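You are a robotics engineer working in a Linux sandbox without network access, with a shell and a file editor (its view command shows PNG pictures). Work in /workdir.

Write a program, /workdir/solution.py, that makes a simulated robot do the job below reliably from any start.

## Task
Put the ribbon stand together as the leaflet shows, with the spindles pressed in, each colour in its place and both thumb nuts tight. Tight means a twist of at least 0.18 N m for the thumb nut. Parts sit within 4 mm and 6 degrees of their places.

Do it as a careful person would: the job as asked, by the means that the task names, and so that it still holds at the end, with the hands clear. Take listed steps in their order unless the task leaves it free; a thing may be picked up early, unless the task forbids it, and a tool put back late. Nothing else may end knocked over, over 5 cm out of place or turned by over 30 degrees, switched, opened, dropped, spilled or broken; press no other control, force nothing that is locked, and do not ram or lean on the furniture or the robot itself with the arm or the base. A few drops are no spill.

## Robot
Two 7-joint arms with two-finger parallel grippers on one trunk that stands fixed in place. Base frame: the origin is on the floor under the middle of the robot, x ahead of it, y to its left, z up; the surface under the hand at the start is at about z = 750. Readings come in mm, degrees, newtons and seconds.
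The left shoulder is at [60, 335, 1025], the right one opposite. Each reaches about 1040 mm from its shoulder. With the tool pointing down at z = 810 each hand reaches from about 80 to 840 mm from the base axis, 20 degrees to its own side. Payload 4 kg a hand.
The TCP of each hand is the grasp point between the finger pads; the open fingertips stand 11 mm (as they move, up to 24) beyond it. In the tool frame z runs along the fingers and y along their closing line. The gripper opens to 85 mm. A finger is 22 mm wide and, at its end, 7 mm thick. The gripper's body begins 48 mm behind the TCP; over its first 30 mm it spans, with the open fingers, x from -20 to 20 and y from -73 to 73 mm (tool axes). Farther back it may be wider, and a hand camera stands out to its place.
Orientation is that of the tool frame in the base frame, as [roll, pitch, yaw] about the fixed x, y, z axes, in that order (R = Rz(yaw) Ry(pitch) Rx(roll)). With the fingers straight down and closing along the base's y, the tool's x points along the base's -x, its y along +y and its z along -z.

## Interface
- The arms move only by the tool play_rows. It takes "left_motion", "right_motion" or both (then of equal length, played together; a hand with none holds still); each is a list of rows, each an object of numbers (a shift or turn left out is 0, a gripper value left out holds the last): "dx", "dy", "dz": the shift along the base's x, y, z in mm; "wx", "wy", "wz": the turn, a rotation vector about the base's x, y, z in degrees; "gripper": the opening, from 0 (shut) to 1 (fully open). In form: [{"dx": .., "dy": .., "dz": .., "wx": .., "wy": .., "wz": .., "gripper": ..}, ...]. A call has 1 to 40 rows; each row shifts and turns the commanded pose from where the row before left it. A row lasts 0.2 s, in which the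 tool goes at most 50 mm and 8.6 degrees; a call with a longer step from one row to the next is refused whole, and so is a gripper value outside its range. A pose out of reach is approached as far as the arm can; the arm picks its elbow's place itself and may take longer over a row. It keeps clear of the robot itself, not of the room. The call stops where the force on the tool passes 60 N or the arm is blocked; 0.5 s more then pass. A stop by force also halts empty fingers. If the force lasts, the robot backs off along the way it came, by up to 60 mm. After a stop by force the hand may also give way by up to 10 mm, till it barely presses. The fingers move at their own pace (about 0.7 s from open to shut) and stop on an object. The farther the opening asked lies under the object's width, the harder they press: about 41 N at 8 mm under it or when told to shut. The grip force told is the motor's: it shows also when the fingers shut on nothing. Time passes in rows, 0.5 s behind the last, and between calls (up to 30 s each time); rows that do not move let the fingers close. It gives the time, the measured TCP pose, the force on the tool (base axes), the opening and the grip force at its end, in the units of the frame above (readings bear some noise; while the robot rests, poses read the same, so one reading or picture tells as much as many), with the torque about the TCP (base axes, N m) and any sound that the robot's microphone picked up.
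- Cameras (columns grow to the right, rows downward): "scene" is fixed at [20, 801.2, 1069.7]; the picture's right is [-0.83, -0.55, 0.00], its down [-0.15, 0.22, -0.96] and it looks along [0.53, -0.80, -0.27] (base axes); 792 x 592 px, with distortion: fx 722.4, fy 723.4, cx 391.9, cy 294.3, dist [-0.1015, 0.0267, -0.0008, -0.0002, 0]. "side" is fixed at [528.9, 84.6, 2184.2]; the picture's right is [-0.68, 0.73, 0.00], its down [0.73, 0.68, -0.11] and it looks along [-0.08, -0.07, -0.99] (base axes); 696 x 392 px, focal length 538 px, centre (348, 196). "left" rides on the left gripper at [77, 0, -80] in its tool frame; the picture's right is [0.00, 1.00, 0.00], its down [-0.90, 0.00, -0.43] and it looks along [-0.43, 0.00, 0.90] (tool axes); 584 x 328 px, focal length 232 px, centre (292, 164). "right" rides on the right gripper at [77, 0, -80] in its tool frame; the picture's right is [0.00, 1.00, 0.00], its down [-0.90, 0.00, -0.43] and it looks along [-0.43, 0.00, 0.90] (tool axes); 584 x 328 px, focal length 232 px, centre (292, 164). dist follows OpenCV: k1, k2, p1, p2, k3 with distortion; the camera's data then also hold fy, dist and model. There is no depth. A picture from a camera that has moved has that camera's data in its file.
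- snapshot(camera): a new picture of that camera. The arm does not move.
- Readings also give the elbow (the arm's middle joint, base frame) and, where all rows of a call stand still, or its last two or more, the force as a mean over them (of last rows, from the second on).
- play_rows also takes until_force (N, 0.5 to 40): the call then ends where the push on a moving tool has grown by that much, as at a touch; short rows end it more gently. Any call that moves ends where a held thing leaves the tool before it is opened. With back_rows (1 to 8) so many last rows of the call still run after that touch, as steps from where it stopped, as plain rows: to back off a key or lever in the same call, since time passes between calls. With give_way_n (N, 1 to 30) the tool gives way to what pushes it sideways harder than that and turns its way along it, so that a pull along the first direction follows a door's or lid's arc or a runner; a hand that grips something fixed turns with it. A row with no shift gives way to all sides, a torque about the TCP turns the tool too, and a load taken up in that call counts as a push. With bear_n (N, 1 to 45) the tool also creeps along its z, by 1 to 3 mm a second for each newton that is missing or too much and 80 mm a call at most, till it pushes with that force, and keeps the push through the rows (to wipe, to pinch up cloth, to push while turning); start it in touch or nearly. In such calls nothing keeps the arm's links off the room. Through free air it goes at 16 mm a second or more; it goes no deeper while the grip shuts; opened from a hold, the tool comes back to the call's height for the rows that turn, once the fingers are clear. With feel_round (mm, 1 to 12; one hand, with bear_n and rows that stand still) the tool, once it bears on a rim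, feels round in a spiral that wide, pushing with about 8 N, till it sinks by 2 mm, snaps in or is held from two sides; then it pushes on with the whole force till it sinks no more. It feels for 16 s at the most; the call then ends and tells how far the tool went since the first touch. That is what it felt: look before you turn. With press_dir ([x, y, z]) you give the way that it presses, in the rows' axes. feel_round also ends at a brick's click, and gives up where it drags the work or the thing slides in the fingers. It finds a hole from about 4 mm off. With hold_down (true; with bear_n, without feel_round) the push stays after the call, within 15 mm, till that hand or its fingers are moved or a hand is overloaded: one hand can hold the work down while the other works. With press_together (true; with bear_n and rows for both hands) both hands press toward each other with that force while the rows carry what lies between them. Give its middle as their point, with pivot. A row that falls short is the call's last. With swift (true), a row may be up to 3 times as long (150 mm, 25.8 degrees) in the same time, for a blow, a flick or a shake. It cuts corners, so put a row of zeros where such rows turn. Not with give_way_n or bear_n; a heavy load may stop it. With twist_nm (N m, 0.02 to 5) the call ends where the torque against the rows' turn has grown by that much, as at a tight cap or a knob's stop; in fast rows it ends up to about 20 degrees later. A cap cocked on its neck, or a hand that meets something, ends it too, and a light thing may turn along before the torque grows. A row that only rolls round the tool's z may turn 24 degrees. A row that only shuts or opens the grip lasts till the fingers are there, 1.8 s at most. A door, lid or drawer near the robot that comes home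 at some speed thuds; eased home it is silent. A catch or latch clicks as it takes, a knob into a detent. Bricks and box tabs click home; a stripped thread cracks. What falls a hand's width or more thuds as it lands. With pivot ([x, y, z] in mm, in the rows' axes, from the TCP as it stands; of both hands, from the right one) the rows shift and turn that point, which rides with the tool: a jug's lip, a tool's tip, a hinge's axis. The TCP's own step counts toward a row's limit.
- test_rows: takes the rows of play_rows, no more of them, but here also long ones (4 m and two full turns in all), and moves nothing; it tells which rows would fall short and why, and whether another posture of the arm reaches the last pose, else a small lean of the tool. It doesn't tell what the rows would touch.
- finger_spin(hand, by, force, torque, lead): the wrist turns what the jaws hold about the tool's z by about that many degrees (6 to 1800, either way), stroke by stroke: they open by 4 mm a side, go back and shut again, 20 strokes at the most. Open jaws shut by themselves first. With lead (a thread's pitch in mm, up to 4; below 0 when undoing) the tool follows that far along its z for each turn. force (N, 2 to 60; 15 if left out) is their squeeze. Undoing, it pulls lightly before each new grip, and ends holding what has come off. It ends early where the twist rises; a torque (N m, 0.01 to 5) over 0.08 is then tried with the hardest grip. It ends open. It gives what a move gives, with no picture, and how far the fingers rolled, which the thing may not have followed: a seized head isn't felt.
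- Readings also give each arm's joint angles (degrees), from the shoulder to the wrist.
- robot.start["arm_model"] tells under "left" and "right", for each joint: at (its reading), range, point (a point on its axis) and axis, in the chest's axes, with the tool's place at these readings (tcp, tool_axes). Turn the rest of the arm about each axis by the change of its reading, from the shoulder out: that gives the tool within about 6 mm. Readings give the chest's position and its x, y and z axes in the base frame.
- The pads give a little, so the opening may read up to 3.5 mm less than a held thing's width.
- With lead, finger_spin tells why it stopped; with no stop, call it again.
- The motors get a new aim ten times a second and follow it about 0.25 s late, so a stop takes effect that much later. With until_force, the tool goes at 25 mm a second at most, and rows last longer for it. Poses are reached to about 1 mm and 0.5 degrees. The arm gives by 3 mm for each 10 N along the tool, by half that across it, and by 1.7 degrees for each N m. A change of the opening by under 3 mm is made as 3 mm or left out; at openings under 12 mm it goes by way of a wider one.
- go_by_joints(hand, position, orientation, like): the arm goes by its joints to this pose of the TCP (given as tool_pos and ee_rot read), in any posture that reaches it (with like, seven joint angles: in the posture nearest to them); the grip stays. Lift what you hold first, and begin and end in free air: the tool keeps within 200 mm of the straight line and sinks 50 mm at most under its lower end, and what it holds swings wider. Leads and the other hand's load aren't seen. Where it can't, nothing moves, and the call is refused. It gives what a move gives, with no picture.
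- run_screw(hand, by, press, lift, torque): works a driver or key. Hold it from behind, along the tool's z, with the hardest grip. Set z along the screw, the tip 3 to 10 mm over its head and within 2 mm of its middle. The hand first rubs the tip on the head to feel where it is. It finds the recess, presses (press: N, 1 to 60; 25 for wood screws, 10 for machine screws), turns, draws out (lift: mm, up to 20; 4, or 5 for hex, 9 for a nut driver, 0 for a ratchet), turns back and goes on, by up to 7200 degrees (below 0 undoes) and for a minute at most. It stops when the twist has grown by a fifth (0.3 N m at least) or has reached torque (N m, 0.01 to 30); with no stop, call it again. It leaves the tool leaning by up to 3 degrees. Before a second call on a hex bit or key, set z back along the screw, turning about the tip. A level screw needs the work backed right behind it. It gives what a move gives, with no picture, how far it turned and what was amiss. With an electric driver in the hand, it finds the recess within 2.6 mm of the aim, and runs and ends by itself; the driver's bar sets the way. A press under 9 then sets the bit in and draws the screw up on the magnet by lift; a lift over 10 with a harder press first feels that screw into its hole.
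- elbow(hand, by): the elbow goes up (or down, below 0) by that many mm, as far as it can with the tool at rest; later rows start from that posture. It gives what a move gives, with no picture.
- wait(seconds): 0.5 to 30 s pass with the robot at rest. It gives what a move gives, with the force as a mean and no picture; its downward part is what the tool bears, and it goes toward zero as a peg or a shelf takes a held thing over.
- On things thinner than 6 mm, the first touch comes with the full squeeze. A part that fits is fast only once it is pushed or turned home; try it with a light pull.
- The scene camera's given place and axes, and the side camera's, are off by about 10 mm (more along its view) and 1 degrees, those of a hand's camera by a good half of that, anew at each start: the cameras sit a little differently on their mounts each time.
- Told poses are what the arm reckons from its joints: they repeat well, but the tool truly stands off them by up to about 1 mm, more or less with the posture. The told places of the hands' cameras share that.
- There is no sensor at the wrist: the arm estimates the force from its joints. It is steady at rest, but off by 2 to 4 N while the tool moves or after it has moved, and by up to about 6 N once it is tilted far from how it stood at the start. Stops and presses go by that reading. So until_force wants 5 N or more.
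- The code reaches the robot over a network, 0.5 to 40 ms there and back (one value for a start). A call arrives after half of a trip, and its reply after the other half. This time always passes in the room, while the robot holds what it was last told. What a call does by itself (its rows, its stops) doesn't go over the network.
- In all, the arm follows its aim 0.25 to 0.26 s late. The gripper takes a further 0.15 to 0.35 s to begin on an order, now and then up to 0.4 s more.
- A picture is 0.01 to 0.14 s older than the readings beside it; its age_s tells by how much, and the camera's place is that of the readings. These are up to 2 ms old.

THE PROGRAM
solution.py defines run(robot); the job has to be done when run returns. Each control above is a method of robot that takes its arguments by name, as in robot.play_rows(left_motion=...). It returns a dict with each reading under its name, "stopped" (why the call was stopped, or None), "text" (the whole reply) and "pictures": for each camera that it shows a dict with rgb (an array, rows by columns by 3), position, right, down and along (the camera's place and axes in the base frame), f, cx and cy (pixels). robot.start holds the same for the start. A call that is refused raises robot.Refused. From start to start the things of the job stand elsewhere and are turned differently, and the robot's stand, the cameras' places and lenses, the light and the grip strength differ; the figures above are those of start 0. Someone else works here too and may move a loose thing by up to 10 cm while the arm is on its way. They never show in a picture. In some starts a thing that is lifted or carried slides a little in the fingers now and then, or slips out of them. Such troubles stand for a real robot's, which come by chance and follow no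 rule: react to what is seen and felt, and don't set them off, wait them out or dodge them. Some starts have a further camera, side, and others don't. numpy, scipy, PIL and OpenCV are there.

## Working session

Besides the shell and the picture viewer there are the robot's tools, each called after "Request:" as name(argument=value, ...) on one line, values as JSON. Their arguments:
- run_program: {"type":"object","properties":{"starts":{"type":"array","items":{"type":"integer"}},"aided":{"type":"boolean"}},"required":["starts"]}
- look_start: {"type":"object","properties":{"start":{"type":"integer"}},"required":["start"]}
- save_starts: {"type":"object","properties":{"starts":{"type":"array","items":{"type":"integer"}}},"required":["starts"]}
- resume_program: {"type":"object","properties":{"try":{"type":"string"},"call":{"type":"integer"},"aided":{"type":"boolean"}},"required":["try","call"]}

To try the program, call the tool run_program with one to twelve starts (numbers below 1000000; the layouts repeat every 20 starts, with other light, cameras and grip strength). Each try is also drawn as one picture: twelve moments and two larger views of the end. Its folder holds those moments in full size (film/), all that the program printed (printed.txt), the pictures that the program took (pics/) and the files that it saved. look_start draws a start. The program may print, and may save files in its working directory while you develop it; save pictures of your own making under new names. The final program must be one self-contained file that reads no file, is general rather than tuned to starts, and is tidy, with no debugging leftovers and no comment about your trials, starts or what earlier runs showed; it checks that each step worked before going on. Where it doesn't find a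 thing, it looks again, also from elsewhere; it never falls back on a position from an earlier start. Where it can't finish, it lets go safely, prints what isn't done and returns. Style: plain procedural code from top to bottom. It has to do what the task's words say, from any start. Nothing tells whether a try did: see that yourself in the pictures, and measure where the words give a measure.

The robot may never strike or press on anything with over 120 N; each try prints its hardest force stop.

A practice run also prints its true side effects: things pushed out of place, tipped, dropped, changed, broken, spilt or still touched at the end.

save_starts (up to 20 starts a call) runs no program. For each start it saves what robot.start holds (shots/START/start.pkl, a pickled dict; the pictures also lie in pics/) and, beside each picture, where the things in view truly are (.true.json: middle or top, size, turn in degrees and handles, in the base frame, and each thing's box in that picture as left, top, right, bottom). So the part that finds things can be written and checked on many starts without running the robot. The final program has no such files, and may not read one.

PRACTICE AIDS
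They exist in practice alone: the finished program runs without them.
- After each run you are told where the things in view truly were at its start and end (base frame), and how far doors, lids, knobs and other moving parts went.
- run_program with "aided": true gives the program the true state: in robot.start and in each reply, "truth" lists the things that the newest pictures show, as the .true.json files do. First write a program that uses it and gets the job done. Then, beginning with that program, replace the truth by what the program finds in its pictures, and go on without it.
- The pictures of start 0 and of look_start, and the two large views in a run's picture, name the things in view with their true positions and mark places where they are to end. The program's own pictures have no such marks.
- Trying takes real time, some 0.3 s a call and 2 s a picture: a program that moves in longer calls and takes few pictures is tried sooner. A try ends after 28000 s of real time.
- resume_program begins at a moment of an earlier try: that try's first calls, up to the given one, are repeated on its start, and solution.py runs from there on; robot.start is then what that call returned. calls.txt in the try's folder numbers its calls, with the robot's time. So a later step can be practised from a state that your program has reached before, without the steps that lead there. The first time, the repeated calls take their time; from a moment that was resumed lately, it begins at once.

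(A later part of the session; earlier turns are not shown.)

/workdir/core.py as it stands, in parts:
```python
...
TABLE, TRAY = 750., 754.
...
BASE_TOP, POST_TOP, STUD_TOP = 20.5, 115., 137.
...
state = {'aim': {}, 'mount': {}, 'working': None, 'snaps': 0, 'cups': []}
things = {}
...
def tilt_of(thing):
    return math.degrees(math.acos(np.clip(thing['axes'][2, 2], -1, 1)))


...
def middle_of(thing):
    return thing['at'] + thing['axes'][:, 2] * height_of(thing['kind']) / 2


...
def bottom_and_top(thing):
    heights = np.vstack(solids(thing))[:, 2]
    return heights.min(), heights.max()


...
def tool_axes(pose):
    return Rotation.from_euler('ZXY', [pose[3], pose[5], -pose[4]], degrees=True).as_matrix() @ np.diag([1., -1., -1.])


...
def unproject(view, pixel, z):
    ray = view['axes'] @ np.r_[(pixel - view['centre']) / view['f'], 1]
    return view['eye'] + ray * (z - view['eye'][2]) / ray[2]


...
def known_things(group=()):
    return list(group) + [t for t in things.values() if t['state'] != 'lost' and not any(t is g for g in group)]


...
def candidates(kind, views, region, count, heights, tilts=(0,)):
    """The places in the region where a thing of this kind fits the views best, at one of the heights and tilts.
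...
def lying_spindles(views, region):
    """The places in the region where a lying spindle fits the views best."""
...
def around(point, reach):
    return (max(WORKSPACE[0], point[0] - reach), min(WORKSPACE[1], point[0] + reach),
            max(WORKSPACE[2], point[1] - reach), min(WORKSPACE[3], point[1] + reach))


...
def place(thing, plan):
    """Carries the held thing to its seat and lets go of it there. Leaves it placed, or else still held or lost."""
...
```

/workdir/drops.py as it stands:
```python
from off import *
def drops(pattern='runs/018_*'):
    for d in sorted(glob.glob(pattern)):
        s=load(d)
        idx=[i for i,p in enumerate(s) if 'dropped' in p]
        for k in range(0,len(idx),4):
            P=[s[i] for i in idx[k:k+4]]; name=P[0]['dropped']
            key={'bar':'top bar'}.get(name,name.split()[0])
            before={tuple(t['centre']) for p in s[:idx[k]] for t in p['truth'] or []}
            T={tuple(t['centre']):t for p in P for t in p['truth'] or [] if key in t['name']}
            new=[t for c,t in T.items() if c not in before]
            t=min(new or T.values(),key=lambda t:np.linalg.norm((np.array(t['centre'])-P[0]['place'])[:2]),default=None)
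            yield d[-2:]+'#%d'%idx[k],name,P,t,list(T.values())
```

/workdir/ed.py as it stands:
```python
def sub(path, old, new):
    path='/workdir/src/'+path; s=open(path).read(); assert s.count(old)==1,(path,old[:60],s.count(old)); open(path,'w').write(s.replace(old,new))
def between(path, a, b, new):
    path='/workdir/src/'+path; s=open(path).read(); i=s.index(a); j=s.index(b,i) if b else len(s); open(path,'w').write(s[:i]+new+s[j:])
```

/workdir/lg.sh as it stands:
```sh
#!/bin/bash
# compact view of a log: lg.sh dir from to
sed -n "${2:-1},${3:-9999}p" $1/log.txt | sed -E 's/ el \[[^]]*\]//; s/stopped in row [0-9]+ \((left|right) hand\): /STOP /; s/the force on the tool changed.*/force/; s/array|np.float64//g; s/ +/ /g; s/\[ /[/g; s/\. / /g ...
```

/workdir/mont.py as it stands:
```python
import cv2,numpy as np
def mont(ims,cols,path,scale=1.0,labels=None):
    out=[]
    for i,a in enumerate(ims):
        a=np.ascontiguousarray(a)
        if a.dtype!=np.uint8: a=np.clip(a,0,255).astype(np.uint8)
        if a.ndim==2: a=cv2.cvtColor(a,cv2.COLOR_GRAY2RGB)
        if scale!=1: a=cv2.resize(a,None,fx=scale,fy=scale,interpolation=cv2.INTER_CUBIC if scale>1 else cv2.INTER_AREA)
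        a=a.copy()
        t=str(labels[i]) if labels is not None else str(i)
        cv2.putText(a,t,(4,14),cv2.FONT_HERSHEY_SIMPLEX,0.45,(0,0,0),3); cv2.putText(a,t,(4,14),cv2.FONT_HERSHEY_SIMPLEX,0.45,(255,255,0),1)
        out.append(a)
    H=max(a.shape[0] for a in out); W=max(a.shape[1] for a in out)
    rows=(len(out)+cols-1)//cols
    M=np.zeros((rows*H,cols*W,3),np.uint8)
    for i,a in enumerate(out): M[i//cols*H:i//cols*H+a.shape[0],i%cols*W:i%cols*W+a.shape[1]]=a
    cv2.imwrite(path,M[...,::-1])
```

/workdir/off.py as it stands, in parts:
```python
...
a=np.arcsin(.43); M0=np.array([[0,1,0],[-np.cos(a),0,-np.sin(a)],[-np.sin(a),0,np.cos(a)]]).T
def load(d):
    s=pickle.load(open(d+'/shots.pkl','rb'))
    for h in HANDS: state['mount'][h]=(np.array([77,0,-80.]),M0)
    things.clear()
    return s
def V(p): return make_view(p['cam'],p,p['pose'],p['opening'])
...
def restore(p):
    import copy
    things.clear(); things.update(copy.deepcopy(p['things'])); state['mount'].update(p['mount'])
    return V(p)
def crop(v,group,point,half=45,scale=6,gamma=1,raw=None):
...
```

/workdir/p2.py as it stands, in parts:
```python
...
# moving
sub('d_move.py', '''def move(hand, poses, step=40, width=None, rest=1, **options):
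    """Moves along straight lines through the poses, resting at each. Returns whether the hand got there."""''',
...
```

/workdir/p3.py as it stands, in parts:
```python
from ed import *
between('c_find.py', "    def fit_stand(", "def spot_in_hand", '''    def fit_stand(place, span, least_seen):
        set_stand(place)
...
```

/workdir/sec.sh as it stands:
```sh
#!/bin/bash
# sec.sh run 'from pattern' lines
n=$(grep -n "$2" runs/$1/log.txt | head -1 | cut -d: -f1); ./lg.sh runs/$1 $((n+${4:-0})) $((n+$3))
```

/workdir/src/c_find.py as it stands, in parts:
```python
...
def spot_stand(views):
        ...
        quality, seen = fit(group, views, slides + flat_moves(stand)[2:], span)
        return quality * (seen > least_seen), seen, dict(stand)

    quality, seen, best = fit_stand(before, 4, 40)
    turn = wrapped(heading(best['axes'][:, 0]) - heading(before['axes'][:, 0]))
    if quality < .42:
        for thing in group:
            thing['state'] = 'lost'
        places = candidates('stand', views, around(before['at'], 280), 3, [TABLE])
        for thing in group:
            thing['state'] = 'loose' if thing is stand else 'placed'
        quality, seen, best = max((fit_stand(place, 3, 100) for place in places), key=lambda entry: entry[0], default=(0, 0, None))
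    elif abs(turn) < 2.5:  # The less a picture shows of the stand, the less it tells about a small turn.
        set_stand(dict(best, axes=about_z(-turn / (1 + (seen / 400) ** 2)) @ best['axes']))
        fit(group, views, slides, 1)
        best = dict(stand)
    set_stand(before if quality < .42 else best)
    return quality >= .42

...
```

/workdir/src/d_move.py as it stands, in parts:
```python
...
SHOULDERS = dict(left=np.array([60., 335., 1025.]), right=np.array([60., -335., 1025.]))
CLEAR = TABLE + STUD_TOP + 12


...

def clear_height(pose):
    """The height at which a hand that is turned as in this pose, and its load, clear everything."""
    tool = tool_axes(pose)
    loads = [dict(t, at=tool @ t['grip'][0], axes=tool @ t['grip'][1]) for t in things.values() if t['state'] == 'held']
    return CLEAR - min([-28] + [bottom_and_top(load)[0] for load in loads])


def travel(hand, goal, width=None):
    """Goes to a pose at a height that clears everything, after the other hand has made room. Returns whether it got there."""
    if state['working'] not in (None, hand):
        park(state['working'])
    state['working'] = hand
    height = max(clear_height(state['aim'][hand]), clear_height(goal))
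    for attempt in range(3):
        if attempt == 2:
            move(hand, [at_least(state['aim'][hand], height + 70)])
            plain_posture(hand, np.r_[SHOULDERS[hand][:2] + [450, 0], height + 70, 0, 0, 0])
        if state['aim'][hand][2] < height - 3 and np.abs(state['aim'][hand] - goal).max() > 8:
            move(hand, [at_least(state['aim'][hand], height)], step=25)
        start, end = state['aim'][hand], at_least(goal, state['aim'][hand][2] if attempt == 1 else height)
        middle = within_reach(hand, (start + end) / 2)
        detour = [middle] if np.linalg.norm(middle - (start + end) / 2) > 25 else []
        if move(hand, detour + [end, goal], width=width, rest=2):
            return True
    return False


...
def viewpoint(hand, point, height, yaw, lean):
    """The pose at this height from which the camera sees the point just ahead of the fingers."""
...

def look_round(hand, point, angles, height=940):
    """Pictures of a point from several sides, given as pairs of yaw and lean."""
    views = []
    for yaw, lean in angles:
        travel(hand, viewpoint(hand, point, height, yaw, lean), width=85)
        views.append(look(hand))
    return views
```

```bash
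cd /workdir && grep -h inhand runs/017_*/log.txt | awk '{k=$3; r=($4=="True"||$4=="False")?$4:$5; c[k" "r]++} END{for(x in c) print x,c[x]}' | sort; grep -H inhand runs/017_*/log.txt runs/019_*/log.txt | grep False | cut -c1-150; cat t68.py; W=170 ./lg.sh runs/019_start88 60 84
```

```text
bar True 16
black True 8
blue True 8
brown True 8
green True 8
nut True 32
orange True 8
pink True 8
purple True 8
red True 8
spindle False 4
spindle True 69
white True 8
yellow True 8
runs/017_start114/log.txt:   72.3  inhand spindle 1 False shift [0. 0. 0.] tilt 0.2 q0.56 n39 
runs/017_start114/log.txt:   81.2  inhand spindle 1 False shift [0. 0. 0.] tilt 0.2 q0.63 n38 
runs/017_start114/log.txt:  107.3  inhand spindle 1 False shift [0. 0. 0.] tilt 0.0 q0.65 n32 
runs/017_start114/log.txt:  146.8  inhand spindle 1 False shift [0. 0. 0.] tilt 0.1 q0.47 n40 
runs/019_start85/log.txt:  106.9  inhand spindle 1 False shift [0. 0. 0.] tilt 0.2 q0.38 n37 vs truth [ 5.7 -4.8 16.5] tilt 12
runs/019_start85/log.txt:  118.6  inhand spindle 1 False shift [0. 0. 0.] tilt 0.2 q0.37 n45 vs truth [ 2.8 -8.1 -0.4] tilt 13
runs/019_start85/log.txt:  122.7  inhand spindle 1 False shift [0. 0. 0.] tilt 0.0 q0.32 n49 vs truth [ 2.7 -8.9 -0.3] tilt 13
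runs/019_start87/log.txt:  104.0  inhand spindle 1 False shift [0. 0. 0.] tilt 0.2 q0.28 n43 vs truth [ 9.3 -7.2 30.3] tilt 14
runs/019_start87/log.txt:  115.5  inhand spindle 1 False shift [0. 0. 0.] tilt 0.1 q0.24 n43 vs truth [  3.8 -13.4   0.3] tilt 16
runs/019_start87/log.txt:  119.7  inhand spindle 1 False shift [0. 0. 0.] tilt 0.1 q0.17 n34 vs truth [  4.2 -12.9   0.6] tilt 16
runs/019_start87/log.txt:  271.3  inhand spindle 1 False shift [0. 0. 0.] tilt 0.2 q0.45 n35 vs truth [-5.2 -0.6  3.2] tilt 4
runs/019_start87/log.txt:  275.3  inhand spindle 1 False shift [0. 0. 0.] tilt 0.2 q0.59 n35 vs truth [-5.3 -0.9  2.7] tilt 4
from drops import *
L=pickle.load(open('lying.pkl','rb')); L.update(pickle.load(open('tilted.pkl','rb')))
def cases():
  for tag,name,P,t,T in drops():
    if tag not in L: continue
    s=load('runs/018_start'+tag[:2]); restore(P[0]); th=things[name]; note(th,dict(L[tag],quality=1))
    first=[p for p in s if p['tag']=='take'][0]
    state['cups']=[dict(x,kind='cup',name='cup') for x in first['things'].values() if x['kind']=='spindle' and 'at' in x]
    yield tag,name,th,P
if __name__=='__main__':
  for tag,name,th,P in cases():
    t0=time.time(); p=choose_grip(th); out=''
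    if p is None and 'spindle' in name:
        for x in things.values():
            if x['kind']=='spindle' and x is not th and x['state']=='loose': x.update(seated(x),state='placed')
        p=choose_grip(th); out='(others placed) '
    print(tag,name,f"tilt {tilt_of(th):.0f} head {heading(th['axes'][:,2]):.0f}",th['at'].round(),f'{time.time()-t0:.0f}s',out,p and f"{p['hand']} off {p['offset']} lean {p['lean']} room {p['room']} take {p['take'][3:5].round()} rise {p['rise']:.1f} leave {p['leave'][3]:.0f} drop {p['drop']:.0f} cost {p['cost']:.1f}")
    if p is None:
        w=GRIPS[th['kind']][0]; pts=gripper_points((w,w+8)); lean=round(tilt_of(th)); yaw=heading(th['axes'][:,2]) if lean>5 else 0
        for off in GRIPS[th['kind']][3]:
            pose=grip_pose(th,off,yaw,lean); body=pts@tool_axes(pose).T+pose[:3]
            print('    ',off,[reaches(h,pose) for h in HANDS],[(x['name'],round(float(lifts_needed(body,[x],(1.2,))[0]),1)) for x in known_things()+state['cups'] if x is not th and lifts_needed(body,[x],(1.2,))[0]>0],[len(leave_options(h,th,off,lean)) for h in HANDS])
 94.5 PLAN spindle 1 {'hand': 'left', 'offset': 0, 'lean': 60.308034065119415, 'room': 16, 'take': ([541.8, 297.1, 779.7, 160.2, -34 , 0 ]), 'rise': (8.287851399254123), 
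 112.9 move l [565 280.2 934 160.2 0 0 ] err [0.3 0.4 0.1 0 -0 0.2] F [0.2, -0.1, 0.1] o 47.9 
 112.9 look 18 l take
 112.9 spot spindle 1 True [623.1 269.1 767.2] q0.52 q0.52 n120 vs truth [1 0.2 -1.3] tilt 94
 114.7 move l [542.1 296.7 929 161.2 -34 0 ] err [-0.7 0.7 0.3 -0.2 -0.1 0 ] F [0.6, -0.7, 0.6] o 28.1 
 119.8 move l [542.1 296.7 819 161.2 -34 0 ] err [-0.6 0.5 -0.4 -0.1 -0.1 0 ] F [1.2, -0.4, 1.2] o 28.1 12 
 119.8 look 19 l take
 119.8 spot spindle 1 True [622.5 267.4 767.2] q0.58 q0.58 n198 vs truth [0.7 -0.5 -1.3] tilt 94
 120.8 move l [541.9 296.4 813 160.2 -34 0 ] err [-0 -0.1 -0.4 0 -0 0 ] F [0.8, 0.1, 1.6] o 28.1 
 123.0 move l [541.9 296.4 779.7 160.2 -34 0 ] err [0.4 0.5 5.1 -0 -0 0.1] F [-0.9, 0.6, 3.7] o 28.1 8 STOP force
 125.3 move l [542.3 296.9 929 160.1 -34 0.1] err [0.4 -0.1 0.5 -0 -0.1 -0.1] F [1.6, 0.0, 0.0] o 28.1 
 125.3 TAKE spindle 1 loose
 125.3 PLAN spindle 1 {'hand': 'left', 'offset': 0, 'lean': 60.308034065119415, 'room': 16, 'take': ([541.9, 296.4, 779.7, 160.2, -34 , 0 ]), 'rise': (8.28785139925094), 
 127.9 move l [565.1 279.6 934 160.2 0 0 ] err [0.2 -0.1 -0.7 -0.1 -0.1 -0.1] F [0.9, -0.1, -0.8] o 47.9 
 127.9 look 20 l take
 127.9 spot spindle 1 True [623.5 269.4 767.2] q0.50 q0.50 n120 vs truth [1.2 0.2 -1.3] tilt 94
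 129.7 move l [542.3 296.5 929 161.6 -34 0 ] err [-0.1 0.3 0 -0.1 -0.1 -0.1] F [0.8, -0.4, 0.5] o 28.1 
 134.8 move l [542.3 296.5 819 161.6 -34 0 ] err [-0.2 -0.1 0.2 -0.2 -0.1 0 ] F [-0.2, 1.3, 2.3] o 28.1 12 
 134.8 look 21 l take
 134.8 spot spindle 1 True [622.6 267.2 767.2] q0.57 q0.57 n199 vs truth [0.9 -0.5 -1.3] tilt 94
 135.7 move l [542.2 296.5 813 160 -34 0 ] err [-0.3 -0.5 0.6 0.2 -0 -0.1] F [1.5, 0.6, 2.4] o 28.1 
 137.9 move l [542.2 296.5 779.7 160 -34 0 ] err [0.1 -0.2 5.1 0 -0.3 -0.1] F [0.1, 0.9, 3.7] o 28.1 8 STOP force
 140.2 move l [542.3 296.3 929 160.1 -34.3 -0.1] err [0.2 0.4 0.5 0.1 -0.1 -0.1] F [1.1, -0.3, -0.6] o 28.1 
 140.2 TAKE spindle 1 loose
 140.2 PLAN spindle 1 {'hand': 'left', 'offset': 0, 'lean': 60.308034065119415, 'room': 16, 'take': ([542.2, 296.5, 779.7, 160 , -34 , 0 ]), 'rise': (8.2878513992531), 'c
```

```bash
cd /workdir && W=175 ./sec.sh 019_start82 "SETDOWN spindle 2" 32; W=175 ./lg.sh runs/019_start87 142 188
```

```text
 310.2 SETDOWN spindle 2 loose
 310.2 PLAN spindle 2 {'hand': 'left', 'offset': -15, 'lean': 59.0, 'room': 16, 'take': ([495 , 596.3, 776.8, 90 , -34 , 0 ]), 'rise': (8.074437869956796), 'cost': (10.6934352
 316.4 move l [489.5 585.3 934 90 0 0 ] err [0.5 0.5 -1.1 -0 -0.1 0.1] F [-1.4, -1.3, -0.8] o 48.5 
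 316.4 look 42 l take
 316.4 spot spindle 2 True [495 526.1 761.9] q0.62 q0.62 n120 vs truth [0.2 0.5 -0.2] tilt 93
 318.1 move l [496.4 596.8 929 88.8 -34 0 ] err [0.2 0.8 -0.9 0 -0.2 0.1] F [-1.0, -0.4, 1.4] o 28.4 
 323.4 move l [496.4 596.8 814 88.8 -34 0 ] err [0.3 -0.3 -0.5 0 -0.2 0.1] F [-0.3, -3.2, 2.7] o 28.4 12 
 323.4 look 43 l take
 323.4 spot spindle 2 True [495.8 526.2 761.9] q0.61 q0.61 n230 vs truth [0.1 0.6 -0.2] tilt 93
 324.4 move l [496.2 596.9 808 89.7 -34 0 ] err [0.5 -0.8 -0.2 -0 0.1 0 ] F [-2.0, -2.3, 2.2] o 28.4 
 326.6 move l [496.2 596.9 776.8 89.7 -34 0 ] err [0.1 -0.3 -0.4 -0 0.1 0 ] F [0.0, -2.9, 1.7] o 28.4 8 
 327.9 fingers l 0 -> 11.6 Tz 0.07 
 329.2 move l [496.2 596.9 798.8 89.7 -34 0 ] err [0.2 -0.3 -0.1 -0 0.1 0 ] F [-0.3, -2.0, 2.2] o 11.6 
 329.2 TAKE spindle 2 held
 331.4 move l [496.3 596.8 968.6 89.7 -34 0 ] err [0.6 -0.5 0 -0 0.1 0 ] F [0.1, -2.6, 0.9] o 11.6 
 335.7 move l [514.7 50.3 968.6 1 59.1 0 ] err [0.5 0.6 0 -0.2 -0.2 -0 ] F [1.4, -2.7, 0.5] o 11.6 
 335.7 look 44 l line_up
 335.7 inhand spindle 2 True shift [-0.1 0.2 -0.1] tilt 0.2 q0.53 n37 vs truth [-0.7 -0 0.5] tilt 0
 335.7 stand True [514.8 50.2 750 ] 0.1 q0.85 n177 vs truth [-0.2 0.2 0.5] tilt 0
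 338.1 move l [514.6 50.1 877.1 1 59.1 0 ] err [-0.2 0.1 -0.4 -0.2 -0.2 -0 ] F [2.6, -2.7, 2.8] o 11.6 
 339.8 move l [514.6 50.1 852.1 1 59.1 0 ] err [0.3 0.1 -0.4 -0.2 -0.2 -0 ] F [2.7, -2.8, 1.2] o 11.6 9 
 339.8 look 45 l line_up
 339.8 inhand spindle 2 True shift [0.1 0 0.1] tilt 0.2 q0.74 n39 vs truth [0.2 0.3 -0.4] tilt 0
 339.8 stand True [514.8 50.3 750 ] 0.08 q0.80 n309 vs truth [-0.2 0.3 0.5] tilt 0
 341.1 move l [514.5 50.2 851.9 1 59.1 0 ] err [0.2 0.6 0.6 0.2 0.3 -0 ] F [0.5, -1.3, 2.2] o 11.6 
 342.2 move l [514.5 50.2 844.1 1 59.1 0 ] err [-0.1 0.1 -0.5 0.2 0.2 -0 ] F [-0.2, -2.1, 1.5] o 11.6 9 
 343.7 move l [514.5 50.2 826.1 1 59.1 0 ] err [0.1 0.2 1.7 0.2 0.4 -0 ] F [-1.5, -2.9, 4.6] o 11.6 7 
 346.2 bear l 26 {} None [514.8 49.6 826 1 60.9 -0.2] heard: snap
 348.7 fingers l 20 -> 19.6 Tz 0.13 
 350.6 move l [514.8 49.6 929 1 60.9 -0.2] err [-0.1 0.9 -12.7 0.1 -1.6 0.1] F [0.4, -2.4, 1.2] o 19.6 
 350.6 PLACE spindle 2 placed True
 351.6 move l [514.7 50.5 927 1 59.3 -0.1] err [-0.2 -0.1 -1 0 -0.1 -0 ] F [0.7, -3.8, 1.9] o 19.6 
 353.3 move l [428.6 53.9 944 1 34 0 ] err [0.2 0.4 0.1 -0.3 -0.2 0.1] F [-0.1, -0.4, 1.0] o 85.2 
 223.4 move l [589.4 528.4 934 90 0 0 ] err [0.5 0 -0.4 0.1 0.2 0.1] F [0.7, 1.3, 0.1] o 47.7 
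 223.4 look 28 l take
 223.4 spot spindle 1 True [587.8 473.8 761.9] q0.49 q0.49 n120 vs truth [-0.5 3.1 -0.2] tilt 93
 225.3 move l [585 544.5 929 92.2 -34 0 ] err [-0.1 -0.5 -0.5 0 -0 -0.2] F [-0.4, 2.5, 0.5] o 27.6 
 230.6 move l [585 544.5 814 92.2 -34 0 ] err [-0 -0.1 -0.1 0 0.1 -0.2] F [-0.4, 1.6, 1.2] o 27.6 12 
 230.6 look 29 l take
 230.6 spot spindle 1 True [587.3 474 761.9] q0.41 q0.41 n229 vs truth [-1.1 3.3 -0.2] tilt 93
 231.6 move l [584.5 544.7 808 92.3 -34 0 ] err [-0.5 -0.6 -0.1 -0.1 -0 -0.1] F [-0.9, 1.6, -1.5] o 27.6 
 233.7 move l [584.5 544.7 776.8 92.3 -34 0 ] err [-0.2 -0.1 -0.3 -0.1 -0 -0.1] F [0.1, 1.4, -0.4] o 27.6 8 
 234.8 fingers l 0 -> 11.6 Tz 0.13 
 236.1 move l [584.5 544.7 798.8 92.3 -34 0 ] err [0 -0.4 0 -0 -0.3 0.1] F [-1.1, 0.7, 0.7] o 11.6 
 236.1 TAKE spindle 1 held
 238.2 move l [584.5 544.5 968.9 92.3 -34.1 0 ] err [0.2 -0.1 -0.2 -0 -0.1 0 ] F [-0.5, 2.7, -2.2] o 11.6 
 242.4 move l [615.5 79.6 968.9 8.2 58.6 0 ] err [-0.8 -1 -0.3 -0 -0 0 ] F [1.4, -0.3, -0.1] o 11.6 
 242.4 look 30 l line_up
 242.4 inhand spindle 1 True shift [-2.1 -0.2 -3.5] tilt 0.0 q0.72 n19 vs truth [-6.2 -1.1 5.2] tilt 3
 242.4 stand True [615.7 -0.5 750 ] 0.04 q0.72 n117 vs truth [0.7 -0.5 0.5] tilt 0
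 244.6 move l [619.6 79.3 877.4 8.2 58.6 0 ] err [-0.6 -0.1 -0.2 0.1 -0 0 ] F [2.1, 0.4, -0.5] o 11.6 
 246.3 move l [619.6 79.3 852.4 8.2 58.6 0 ] err [0 -0.3 -0.1 0.1 -0 0 ] F [2.2, -0.5, 1.3] o 11.6 9 
 246.3 look 31 l line_up
 246.3 inhand spindle 1 True shift [-0 0.1 -0 ] tilt 0.0 q0.54 n29 vs truth [-6.4 -0.8 5.9] tilt 3
 246.3 stand True [615.8 -0.4 750 ] 0.05 q0.77 n136 vs truth [0.8 -0.4 0.5] tilt 0
 247.4 move l [619.7 79.4 852.4 8.2 58.6 0 ] err [0 -0.4 0.2 0.1 -0 0 ] F [2.2, -0.5, 1.2] o 11.6 
 248.5 move l [619.7 79.4 844.4 8.2 58.6 0 ] err [-0.1 -0.5 1.9 0.2 0.2 0 ] F [0.5, 0.8, 3.7] o 11.6 9 
 249.6 move l [619.7 79.4 826.4 8.2 58.6 0 ] err [0.8 -0.3 19.5 0.3 0.3 -0.3] F [3.5, 1.2, -1.0] o 11.6 7 STOP force
 266.7 bear l 20 {'feel_round': 7} None [624.2 84.3 843.7 7 59.2 -0.6] the left tool went since the first touch: [4.1, 5.2, -2.3]
 268.4 move l [624.2 84.3 929 7 59.2 -0.6] err [-0.3 1.2 -4.9 -0.1 -0.5 0.3] F [2.1, 0.9, 1.0] o 12.0 
 268.4 PLACE spindle 1 held False
 269.6 move l [623.9 85.5 968.9 6.9 58.7 -0.4] err [-0.3 -0.2 -0 0.1 0.1 0.1] F [1.8, -0.3, -1.0] o 12.0 
 271.3 move l [619.7 79.4 968.9 8.2 58.6 0 ] err [0.1 -0.1 -0.2 -0.2 -0.2 0 ] F [2.9, 0.0, -1.6] o 12.0 
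 271.3 look 32 l line_up
 271.3 inhand spindle 1 False shift [0 0 0.] tilt 0.2 q0.45 n35 vs truth [-5.2 -0.6 3.2] tilt 4
 271.3 stand True [616.2 -1 750 ] 0.06 q0.74 n118 vs truth [1.2 -1 0.5] tilt 0
 273.6 move l [620.1 78.9 877.4 8.2 58.6 0 ] err [-0.5 0.3 -0.3 -0.3 -0.2 0 ] F [2.0, 0.5, -1.0] o 12.0 
 275.3 move l [620.1 78.9 852.4 8.2 58.6 0 ] err [-0.4 0.1 -0.2 -0.2 -0.2 0 ] F [3.6, -0.4, -0.9] o 12.0 9 
 275.3 look 33 l line_up
 275.3 inhand spindle 1 False shift [0 0 0.] tilt 0.2 q0.59 n35 vs truth [-5.3 -0.9 2.7] tilt 4
 275.3 stand True [615.8 -0.4 750 ] 0.07 q0.78 n136 vs truth [0.8 -0.4 0.5] tilt 0
 276.3 move l [619.6 79.5 852.3 8.2 58.6 0 ] err [0.1 -0.6 0.1 -0.2 -0.2 0 ] F [3.4, -0.6, -1.0] o 12.0 
 277.4 move l [619.6 79.5 844.4 8.2 58.6 0 ] err [0.6 0.4 -0.5 0.2 0.1 0.4] F [3.0, -0.4, 0.9] o 12.0 9 
 278.5 move l [619.6 79.5 826.4 8.2 58.6 0 ] err [0.5 0.4 17.1 0.2 0.6 0.2] F [2.4, -1.9, -0.4] o 12.0 7 STOP force
 284.0 bear l 20 {'feel_round': 7} None [613.7 78.9 826.8 8.4 64.7 0 ] the left tool went since the first touch: [-6.0, -1.1, -9.1] heard: snap STOP it sank and bears again, o
 285.1 fingers l 20 -> 19.6 Tz 0.03 
 287.0 move l [613.7 78.9 929 8.4 64.7 0 ] err [0 0.2 -0.5 0 0 0 ] F [3.3, 1.1, -1.4] o 19.6 
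 287.0 PLACE spindle 1 placed True
 289.0 move l [529.3 61.7 944 8.4 34 0 ] err [-0.1 -0.1 0.1 -0.2 -0.1 0 ] F [2.4, -0.9, 0.5] o 85.1 
 289.0 look 34 l look_round
```

```bash
cd /workdir && cat > searches.py <<'E'
from off import *
import re
def searches(runs):
    for d in runs:
        s=load(d); lines=open(d+'/log.txt').read().split('\n')
        for i,l in enumerate(lines):
            if ' SEARCH ' in l:
                name=l.split('SEARCH ')[1]; ks=[]
                for m in lines[i+1:]:
                    if ' look ' in m: ks.append(int(m.split()[2]))
                    if re.match(r'\s*[\d.]+ [A-Z]{4}',m): break
                for k in range(0,len(ks)-3,4):
                    P=[s[j] for j in ks[k:k+4]]; key=name.split()[0]
                    T=list({tuple(t['centre']):t for p in P for t in p['truth'] or [] if key in t['name']}.values())
                    yield d[-2:]+'#%d'%ks[k],name,P,T,k
def centre(P):
    vs=[V(p) for p in P]
    return np.mean([unproject(v,v['centre']+[0,-.14*v['f']],TRAY+10) for v in vs],0)
E
cat > t81.py <<'E'
from searches import *
import sys
out={}
for tag,name,P,T,k in searches(['runs/019_start'+r for r in sys.argv[1:]]):
    if 'spindle' not in name: continue
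    if tag[:2] in('85','94') and int(tag[3:])>34: continue
    restore(P[0]); things[name]['state']='lost'; vs=[V(p) for p in P]; c=centre(P); reg=around(c,170)
    known=[middle_of(t) for t in known_things()]
    T=[t for t in T if min(np.linalg.norm(m-t['centre']) for m in known)>12]
    f=lambda x:f"q{x['quality']:.2f} n{x['seen']} t{tilt_of(x):.0f} z{bottom_and_top(x)[0]:.0f} e{min([np.linalg.norm(middle_of(x)-t['centre']) for t in T],default=999):.0f}"
    print(tag,c.round()[:2],[(t['centre'],t['tilt']) for t in T])
    for lab,found in (('tray',candidates('spindle',vs,reg,10,[TRAY])),('base',candidates('spindle',vs,reg,10,[TABLE+BASE_TOP])),('lying',lying_spindles(vs,reg))):
        found=[x for x in found if all(np.linalg.norm(middle_of(x)-m)>15 for m in known) and x['quality']>.36]
        found.sort(key=lambda x:-x['quality']*x['seen']**.3)
        u=[]
        for x in found:
            if all(np.linalg.norm(middle_of(x)-middle_of(y))>6 for y in u): u.append(x)
        if u: print('    ',lab,' | '.join(f(x) for x in u[:4]))
    sys.stdout.flush()
E
(python t81.py 80 82 85 > /tmp/a.txt 2>&1 & python t81.py 87 88 93 94 99 > /tmp/b.txt 2>&1; wait); cat /tmp/a.txt /tmp/b.txt
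```

```text
80#18 [532. 107.] [([532.0, 108.0, 830.0], 0)]
     base q0.71 n377 t0 z770 e0
     lying q0.36 n453 t90 z743 e135 | q0.41 n232 t84 z745 e212 | q0.40 n235 t98 z750 e214 | q0.40 n234 t99 z747 e209
80#31 [531. 257.] [([500.0, 329.0, 763.0], 93)]
     tray q0.38 n224 t0 z754 e158 | q0.36 n195 t0 z754 e150
     base q0.46 n159 t0 z770 e250
     lying q0.47 n418 t88 z736 e15 | q0.41 n386 t71 z725 e14 | q0.39 n426 t82 z716 e30 | q0.40 n391 t90 z736 e21
80#36 [538.  91.] [([500.0, 329.0, 763.0], 93)]
     lying q0.40 n352 t108 z747 e17 | q0.37 n435 t93 z742 e103 | q0.36 n424 t88 z739 e89 | q0.38 n238 t81 z748 e267
80#40 [522. 300.] [([500.0, 329.0, 763.0], 93)]
     tray q0.39 n274 t0 z754 e163
     base q0.38 n232 t0 z770 e182 | q0.37 n240 t0 z770 e174
     lying q0.63 n450 t93 z753 e1 | q0.43 n424 t90 z753 e155 | q0.41 n448 t90 z753 e134 | q0.41 n441 t92 z753 e143
80#45 [536.  94.] [([500.0, 329.0, 763.0], 93)]
     tray q0.36 n244 t0 z754 e80
     lying q0.41 n392 t64 z737 e15 | q0.40 n427 t115 z747 e33 | q0.42 n341 t115 z755 e356 | q0.41 n334 t122 z757 e355
80#49 [522. 300.] [([500.0, 329.0, 763.0], 93)]
     tray q0.40 n230 t0 z754 e180 | q0.37 n228 t0 z754 e170
     base q0.39 n251 t0 z770 e143 | q0.39 n202 t0 z770 e181 | q0.37 n222 t0 z770 e197 | q0.38 n201 t0 z770 e172
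     lying q0.51 n457 t88 z741 e9 | q0.44 n430 t92 z730 e24 | q0.43 n438 t52 z735 e175 | q0.42 n418 t86 z739 e19
80#53 [535.  89.] [([500.0, 329.0, 763.0], 93)]
     lying q0.41 n417 t112 z743 e23 | q0.45 n217 t111 z783 e321 | q0.43 n237 t117 z731 e266 | q0.36 n398 t67 z750 e50
80#66 [720. 187.] [([500.0, 329.0, 763.0], 93)]
     tray q0.44 n300 t0 z754 e388 | q0.41 n283 t0 z754 e399
     base q0.41 n290 t0 z770 e387 | q0.38 n249 t0 z770 e402 | q0.36 n294 t0 z770 e366 | q0.37 n176 t0 z770 e254
     lying q0.48 n479 t86 z755 e356 | q0.45 n472 t86 z757 e341 | q0.43 n471 t95 z760 e346 | q0.45 n401 t68 z710 e395
80#70 [522. 300.] [([500.0, 329.0, 763.0], 93)]
     base q0.36 n237 t0 z770 e181
     lying q0.64 n450 t93 z753 e1 | q0.43 n452 t90 z753 e132 | q0.44 n422 t90 z753 e156 | q0.41 n441 t92 z754 e143
82#17 [533. 132.] [([581.0, 124.0, 773.0], 109)]
     lying q0.59 n482 t110 z750 e1 | q0.37 n484 t111 z744 e17 | q0.37 n473 t62 z736 e6 | q0.40 n234 t118 z724 e184
82#23 [583. 121.] [([590.0, 120.0, 771.0], 106)]
     base q0.37 n152 t0 z770 e174
     lying q0.58 n475 t108 z750 e0 | q0.39 n473 t107 z756 e11 | q0.37 n467 t108 z743 e24 | q0.37 n477 t108 z746 e15
82#36 [531. 298.] [([503.0, 367.0, 763.0], 93)]
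     tray q0.36 n176 t0 z754 e152
     lying q0.61 n449 t93 z753 e1 | q0.46 n408 t90 z753 e19 | q0.45 n382 t90 z752 e27 | q0.42 n446 t93 z754 e10
82#49 [530. 246.] [([530.0, 245.0, 813.0], 0)]
     tray q0.67 n418 t0 z754 e1
     base q0.37 n418 t0 z770 e17
     lying q0.36 n367 t122 z719 e70 | q0.42 n221 t55 z720 e225 | q0.36 n286 t62 z714 e82 | q0.36 n230 t77 z761 e205
85#22 [530.  80.] [([518.0, 109.0, 777.0], 90)]
     lying q0.61 n441 t90 z766 e1 | q0.44 n415 t91 z767 e15 | q0.39 n429 t92 z768 e20 | q0.39 n412 t89 z766 e26
85#26 [517. 108.] [([518.0, 109.0, 777.0], 90)]
     lying q0.58 n447 t91 z766 e1 | q0.48 n371 t87 z756 e7 | q0.38 n422 t90 z765 e15 | q0.38 n297 t87 z757 e14
85#30 [514. 107.] [([518.0, 109.0, 777.0], 90)]
     tray q0.43 n112 t0 z754 e187
     lying q0.53 n432 t91 z765 e2 | q0.51 n201 t77 z750 e13 | q0.47 n248 t78 z743 e14 | q0.39 n403 t94 z765 e16
85#34 [514. 108.] [([518.0, 109.0, 777.0], 90)]
     lying q0.57 n449 t90 z765 e1 | q0.38 n418 t88 z764 e15 | q0.40 n350 t88 z758 e7 | q0.41 n205 t110 z744 e30
87#22 [634.  82.] [([625.0, 112.0, 777.0], 90)]
     lying q0.48 n430 t90 z766 e1 | q0.44 n314 t80 z747 e11 | q0.40 n405 t86 z758 e6 | q0.37 n212 t50 z740 e16
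87#37 [631. 250.] [([608.0, 325.0, 763.0], 93)]
     base q0.39 n196 t0 z770 e247
     lying q0.44 n460 t101 z740 e7 | q0.39 n429 t91 z747 e156 | q0.39 n416 t88 z745 e165 | q0.38 n426 t89 z746 e153
87#45 [585. 531.] [([584.0, 531.0, 759.0], 93)]
     base q0.41 n379 t0 z770 e152 | q0.37 n164 t0 z770 e232
     lying q0.36 n475 t90 z751 e3
87#56 [630. 291.] [([627.0, 354.0, 774.0], 90)]
     lying q0.52 n472 t88 z760 e2 | q0.39 n476 t103 z748 e10 | q0.37 n468 t96 z759 e11 | q0.36 n476 t86 z764 e5
88#14 [633. 244.] [([566.0, 288.0, 764.0], 94)]
     lying q0.59 n444 t94 z753 e1 | q0.47 n375 t95 z750 e17 | q0.44 n421 t87 z747 e9 | q0.39 n476 t91 z747 e120
93#23 [646. 230.] [([711.0, 163.0, 759.0], 93)]
     lying q0.48 n473 t94 z748 e2 | q0.37 n316 t113 z756 e185 | q0.36 n311 t113 z762 e190 | q0.38 n214 t46 z754 e209
93#34 [624. 369.] [([624.0, 369.0, 813.0], 0)]
     tray q0.70 n416 t0 z754 e2 | q0.38 n176 t0 z754 e177
     base q0.44 n416 t0 z770 e17 | q0.39 n157 t0 z770 e176
     lying q0.37 n448 t54 z760 e122
94#14 [685. 176.] [([743.0, 113.0, 768.0], 109)]
     tray q0.49 n147 t0 z754 e226 | q0.37 n302 t0 z754 e205
     base q0.40 n120 t0 z770 e238
     lying q0.58 n468 t109 z745 e1 | q0.41 n467 t68 z736 e10 | q0.40 n424 t69 z734 e19 | q0.40 n244 t76 z753 e127
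94#19 [796. 340.] [([743.0, 113.0, 768.0], 109)]
     tray q0.40 n242 t0 z754 e154 | q0.44 n164 t0 z754 e358 | q0.37 n118 t0 z754 e382
     base q0.41 n294 t0 z770 e345 | q0.37 n336 t0 z770 e297 | q0.40 n246 t0 z770 e111 | q0.43 n153 t0 z770 e361
     lying q0.50 n375 t81 z741 e149 | q0.48 n399 t68 z725 e152 | q0.46 n414 t67 z729 e156 | q0.45 n374 t67 z718 e147
94#23 [769. 206.] [([743.0, 113.0, 768.0], 109)]
     tray q0.37 n403 t0 z754 e156 | q0.36 n406 t0 z754 e144
     base q0.36 n126 t0 z770 e189
     lying q0.62 n467 t109 z745 e1 | q0.50 n482 t133 z689 e160 | q0.49 n483 t131 z703 e160 | q0.48 n485 t131 z714 e162
94#27 [793. 201.] [([743.0, 113.0, 768.0], 109)]
     tray q0.39 n375 t0 z754 e151 | q0.38 n279 t0 z754 e161 | q0.39 n267 t0 z754 e157
     base q0.44 n240 t0 z770 e108 | q0.41 n225 t0 z770 e169
     lying q0.60 n445 t109 z745 e1 | q0.50 n445 t32 z700 e162 | q0.49 n478 t75 z730 e156 | q0.48 n445 t33 z709 e163
94#31 [817. 200.] [([743.0, 113.0, 768.0], 109)]
     tray q0.40 n421 t0 z754 e166 | q0.37 n380 t0 z754 e145 | q0.37 n341 t0 z754 e155 | q0.39 n279 t0 z754 e153
     base q0.39 n284 t0 z770 e152 | q0.39 n261 t0 z770 e161
     lying q0.61 n416 t108 z745 e1 | q0.50 n405 t81 z746 e133 | q0.49 n402 t123 z725 e137 | q0.48 n393 t122 z721 e139
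99#14 [630. 419.] [([629.0, 420.0, 813.0], 0)]
     tray q0.73 n419 t0 z754 e1 | q0.37 n210 t0 z754 e147
     base q0.52 n309 t0 z770 e135 | q0.43 n419 t0 z770 e17 | q0.40 n177 t0 z770 e187
     lying q0.40 n458 t90 z747 e108 | q0.40 n412 t90 z747 e113 | q0.40 n405 t90 z748 e121 | q0.39 n406 t161 z670 e86
99#34 [630. 359.] [([631.0, 360.0, 813.0], 0)]
     tray q0.72 n418 t0 z754 e1 | q0.43 n177 t0 z754 e178 | q0.36 n184 t0 z754 e172
     base q0.43 n418 t0 z770 e17 | q0.41 n325 t0 z770 e79 | q0.43 n167 t0 z770 e174
     lying q0.39 n234 t82 z753 e196 | q0.38 n212 t83 z752 e209 | q0.40 n175 t51 z728 e193
```

```bash
cd /workdir && cp -r src src_019 && cat > e1.py <<'E'
from ed import *
# carry higher
between('d_move.py','def clear_height','def travel','''def clear_height(pose):
    """The height at which a hand that is turned as in this pose clears everything, also if its load slides down."""
    tool = tool_axes(pose)
    loads = [dict(t, at=tool @ t['grip'][0], axes=tool @ t['grip'][1]) for t in things.values() if t['state'] == 'held']
    return CLEAR - min([-28] + [bottom_and_top(load)[0] - SLIDE_ROOM for load in loads])


''')
sub('d_move.py',"CLEAR = TABLE + STUD_TOP + 12\n","CLEAR, SLIDE_ROOM = TABLE + STUD_TOP + 12, 20\n")
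sub('d_move.py',"""    height = max(clear_height(state['aim'][hand]), clear_height(goal))
""","""    height = max(clear_height(state['aim'][hand]), clear_height(goal))
""")
sub('d_move.py',"""        travel(hand, viewpoint(hand, point, height, yaw, lean), width=85)
""","""        travel(hand, viewpoint(hand, point, height, yaw, lean), width=width)
""")
sub('d_move.py',"def look_round(hand, point, angles, height=940):","def look_round(hand, point, angles, height, width=85):")
# stand
sub('c_find.py',"""        places = candidates('stand', views, around(before['at'], 280), 3, [TABLE])
""","""        places = candidates('stand', views, around(before['at'], 280), 3, [TABLE])
        places = [place for place in places if np.linalg.norm(place['at'] - before['at']) < 130]
""")
E
python e1.py; grep -n "look_round(" src/*.py; grep -h SURVEY runs/017*/log.txt runs/019*/log.txt | python3 -c "
import sys,re,collections
d=collections.defaultdict(list)
for l in sys.stdin:
    for n,q in re.findall(r\"\('([a-z]+)[ 0-9]*', array\([^)]*\), (?:np.float64\()?([0-9.]+)\",l): d[n].append(float(q))
for k,v in d.items(): print(k,len(v),sorted(v)[:5],sorted(v)[len(v)//2])
"
```

```text
src/d_move.py:165:def look_round(hand, point, angles, height, width=85):
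src/f_job.py:46:        views[hand] += look_round(hand, middle + [20, 0, 20], [(-65, 25), (0, 0), (65, 25)], 930)
src/f_job.py:48:            views[hand] = look_round(hand, middle + [20, 0, 20], [(75, 10), (30, 25), (-30, 0), (-75, 20)], 930)
src/f_job.py:51:        views[hand] += look_round(hand, middle + [120, 0, 40], [(40, 30), (-40, 30)], 945)
src/f_job.py:90:            views += look_round(hand, place + side * about_z(yaw)[:, 1], [(yaw, 15)], 950)
src/f_job.py:283:        view = look_round(hand, point, [(yaw, min(lean, 34))], CLEAR + 45)
stand 20 [0.48, 0.53, 0.56, 0.56, 0.59] 0.74
spindle 60 [0.47, 0.51, 0.52, 0.54, 0.55] 0.68
white 19 [0.8, 0.82, 0.83, 0.84, 0.84] 0.87
yellow 20 [0.67, 0.82, 0.83, 0.83, 0.85] 0.9
black 20 [0.78, 0.82, 0.83, 0.84, 0.85] 0.92
red 20 [0.68, 0.78, 0.83, 0.84, 0.84] 0.91
green 20 [0.73, 0.78, 0.79, 0.81, 0.84] 0.89
orange 20 [0.68, 0.84, 0.84, 0.87, 0.88] 0.93
pink 20 [0.72, 0.85, 0.86, 0.86, 0.87] 0.9
purple 20 [0.7, 0.79, 0.83, 0.84, 0.85] 0.92
blue 20 [0.72, 0.81, 0.86, 0.87, 0.88] 0.92
brown 20 [0.67, 0.8, 0.83, 0.85, 0.85] 0.9
guide 20 [0.55, 0.6, 0.61, 0.64, 0.66] 0.7
bar 20 [0.46, 0.47, 0.56, 0.59, 0.67] 0.78
nut 40 [0.64, 0.64, 0.65, 0.68, 0.71] 0.76
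```

```bash
cd /workdir && cat > t82.py <<'E'
from off import *
ims=[]
for r,ks,c in (('80',range(83,87),(503,329,782)),('87',range(69,73),(544,392,782))):
    s=load('runs/019_start'+r)
    for k in ks:
        v=restore(s[k]); ims.append(crop(v,[],np.array(c,float),45,4,2,s[k]['rgb']))
mont(ims,4,'v/a.png')
E
python t82.py
```

```text
(no output)
```

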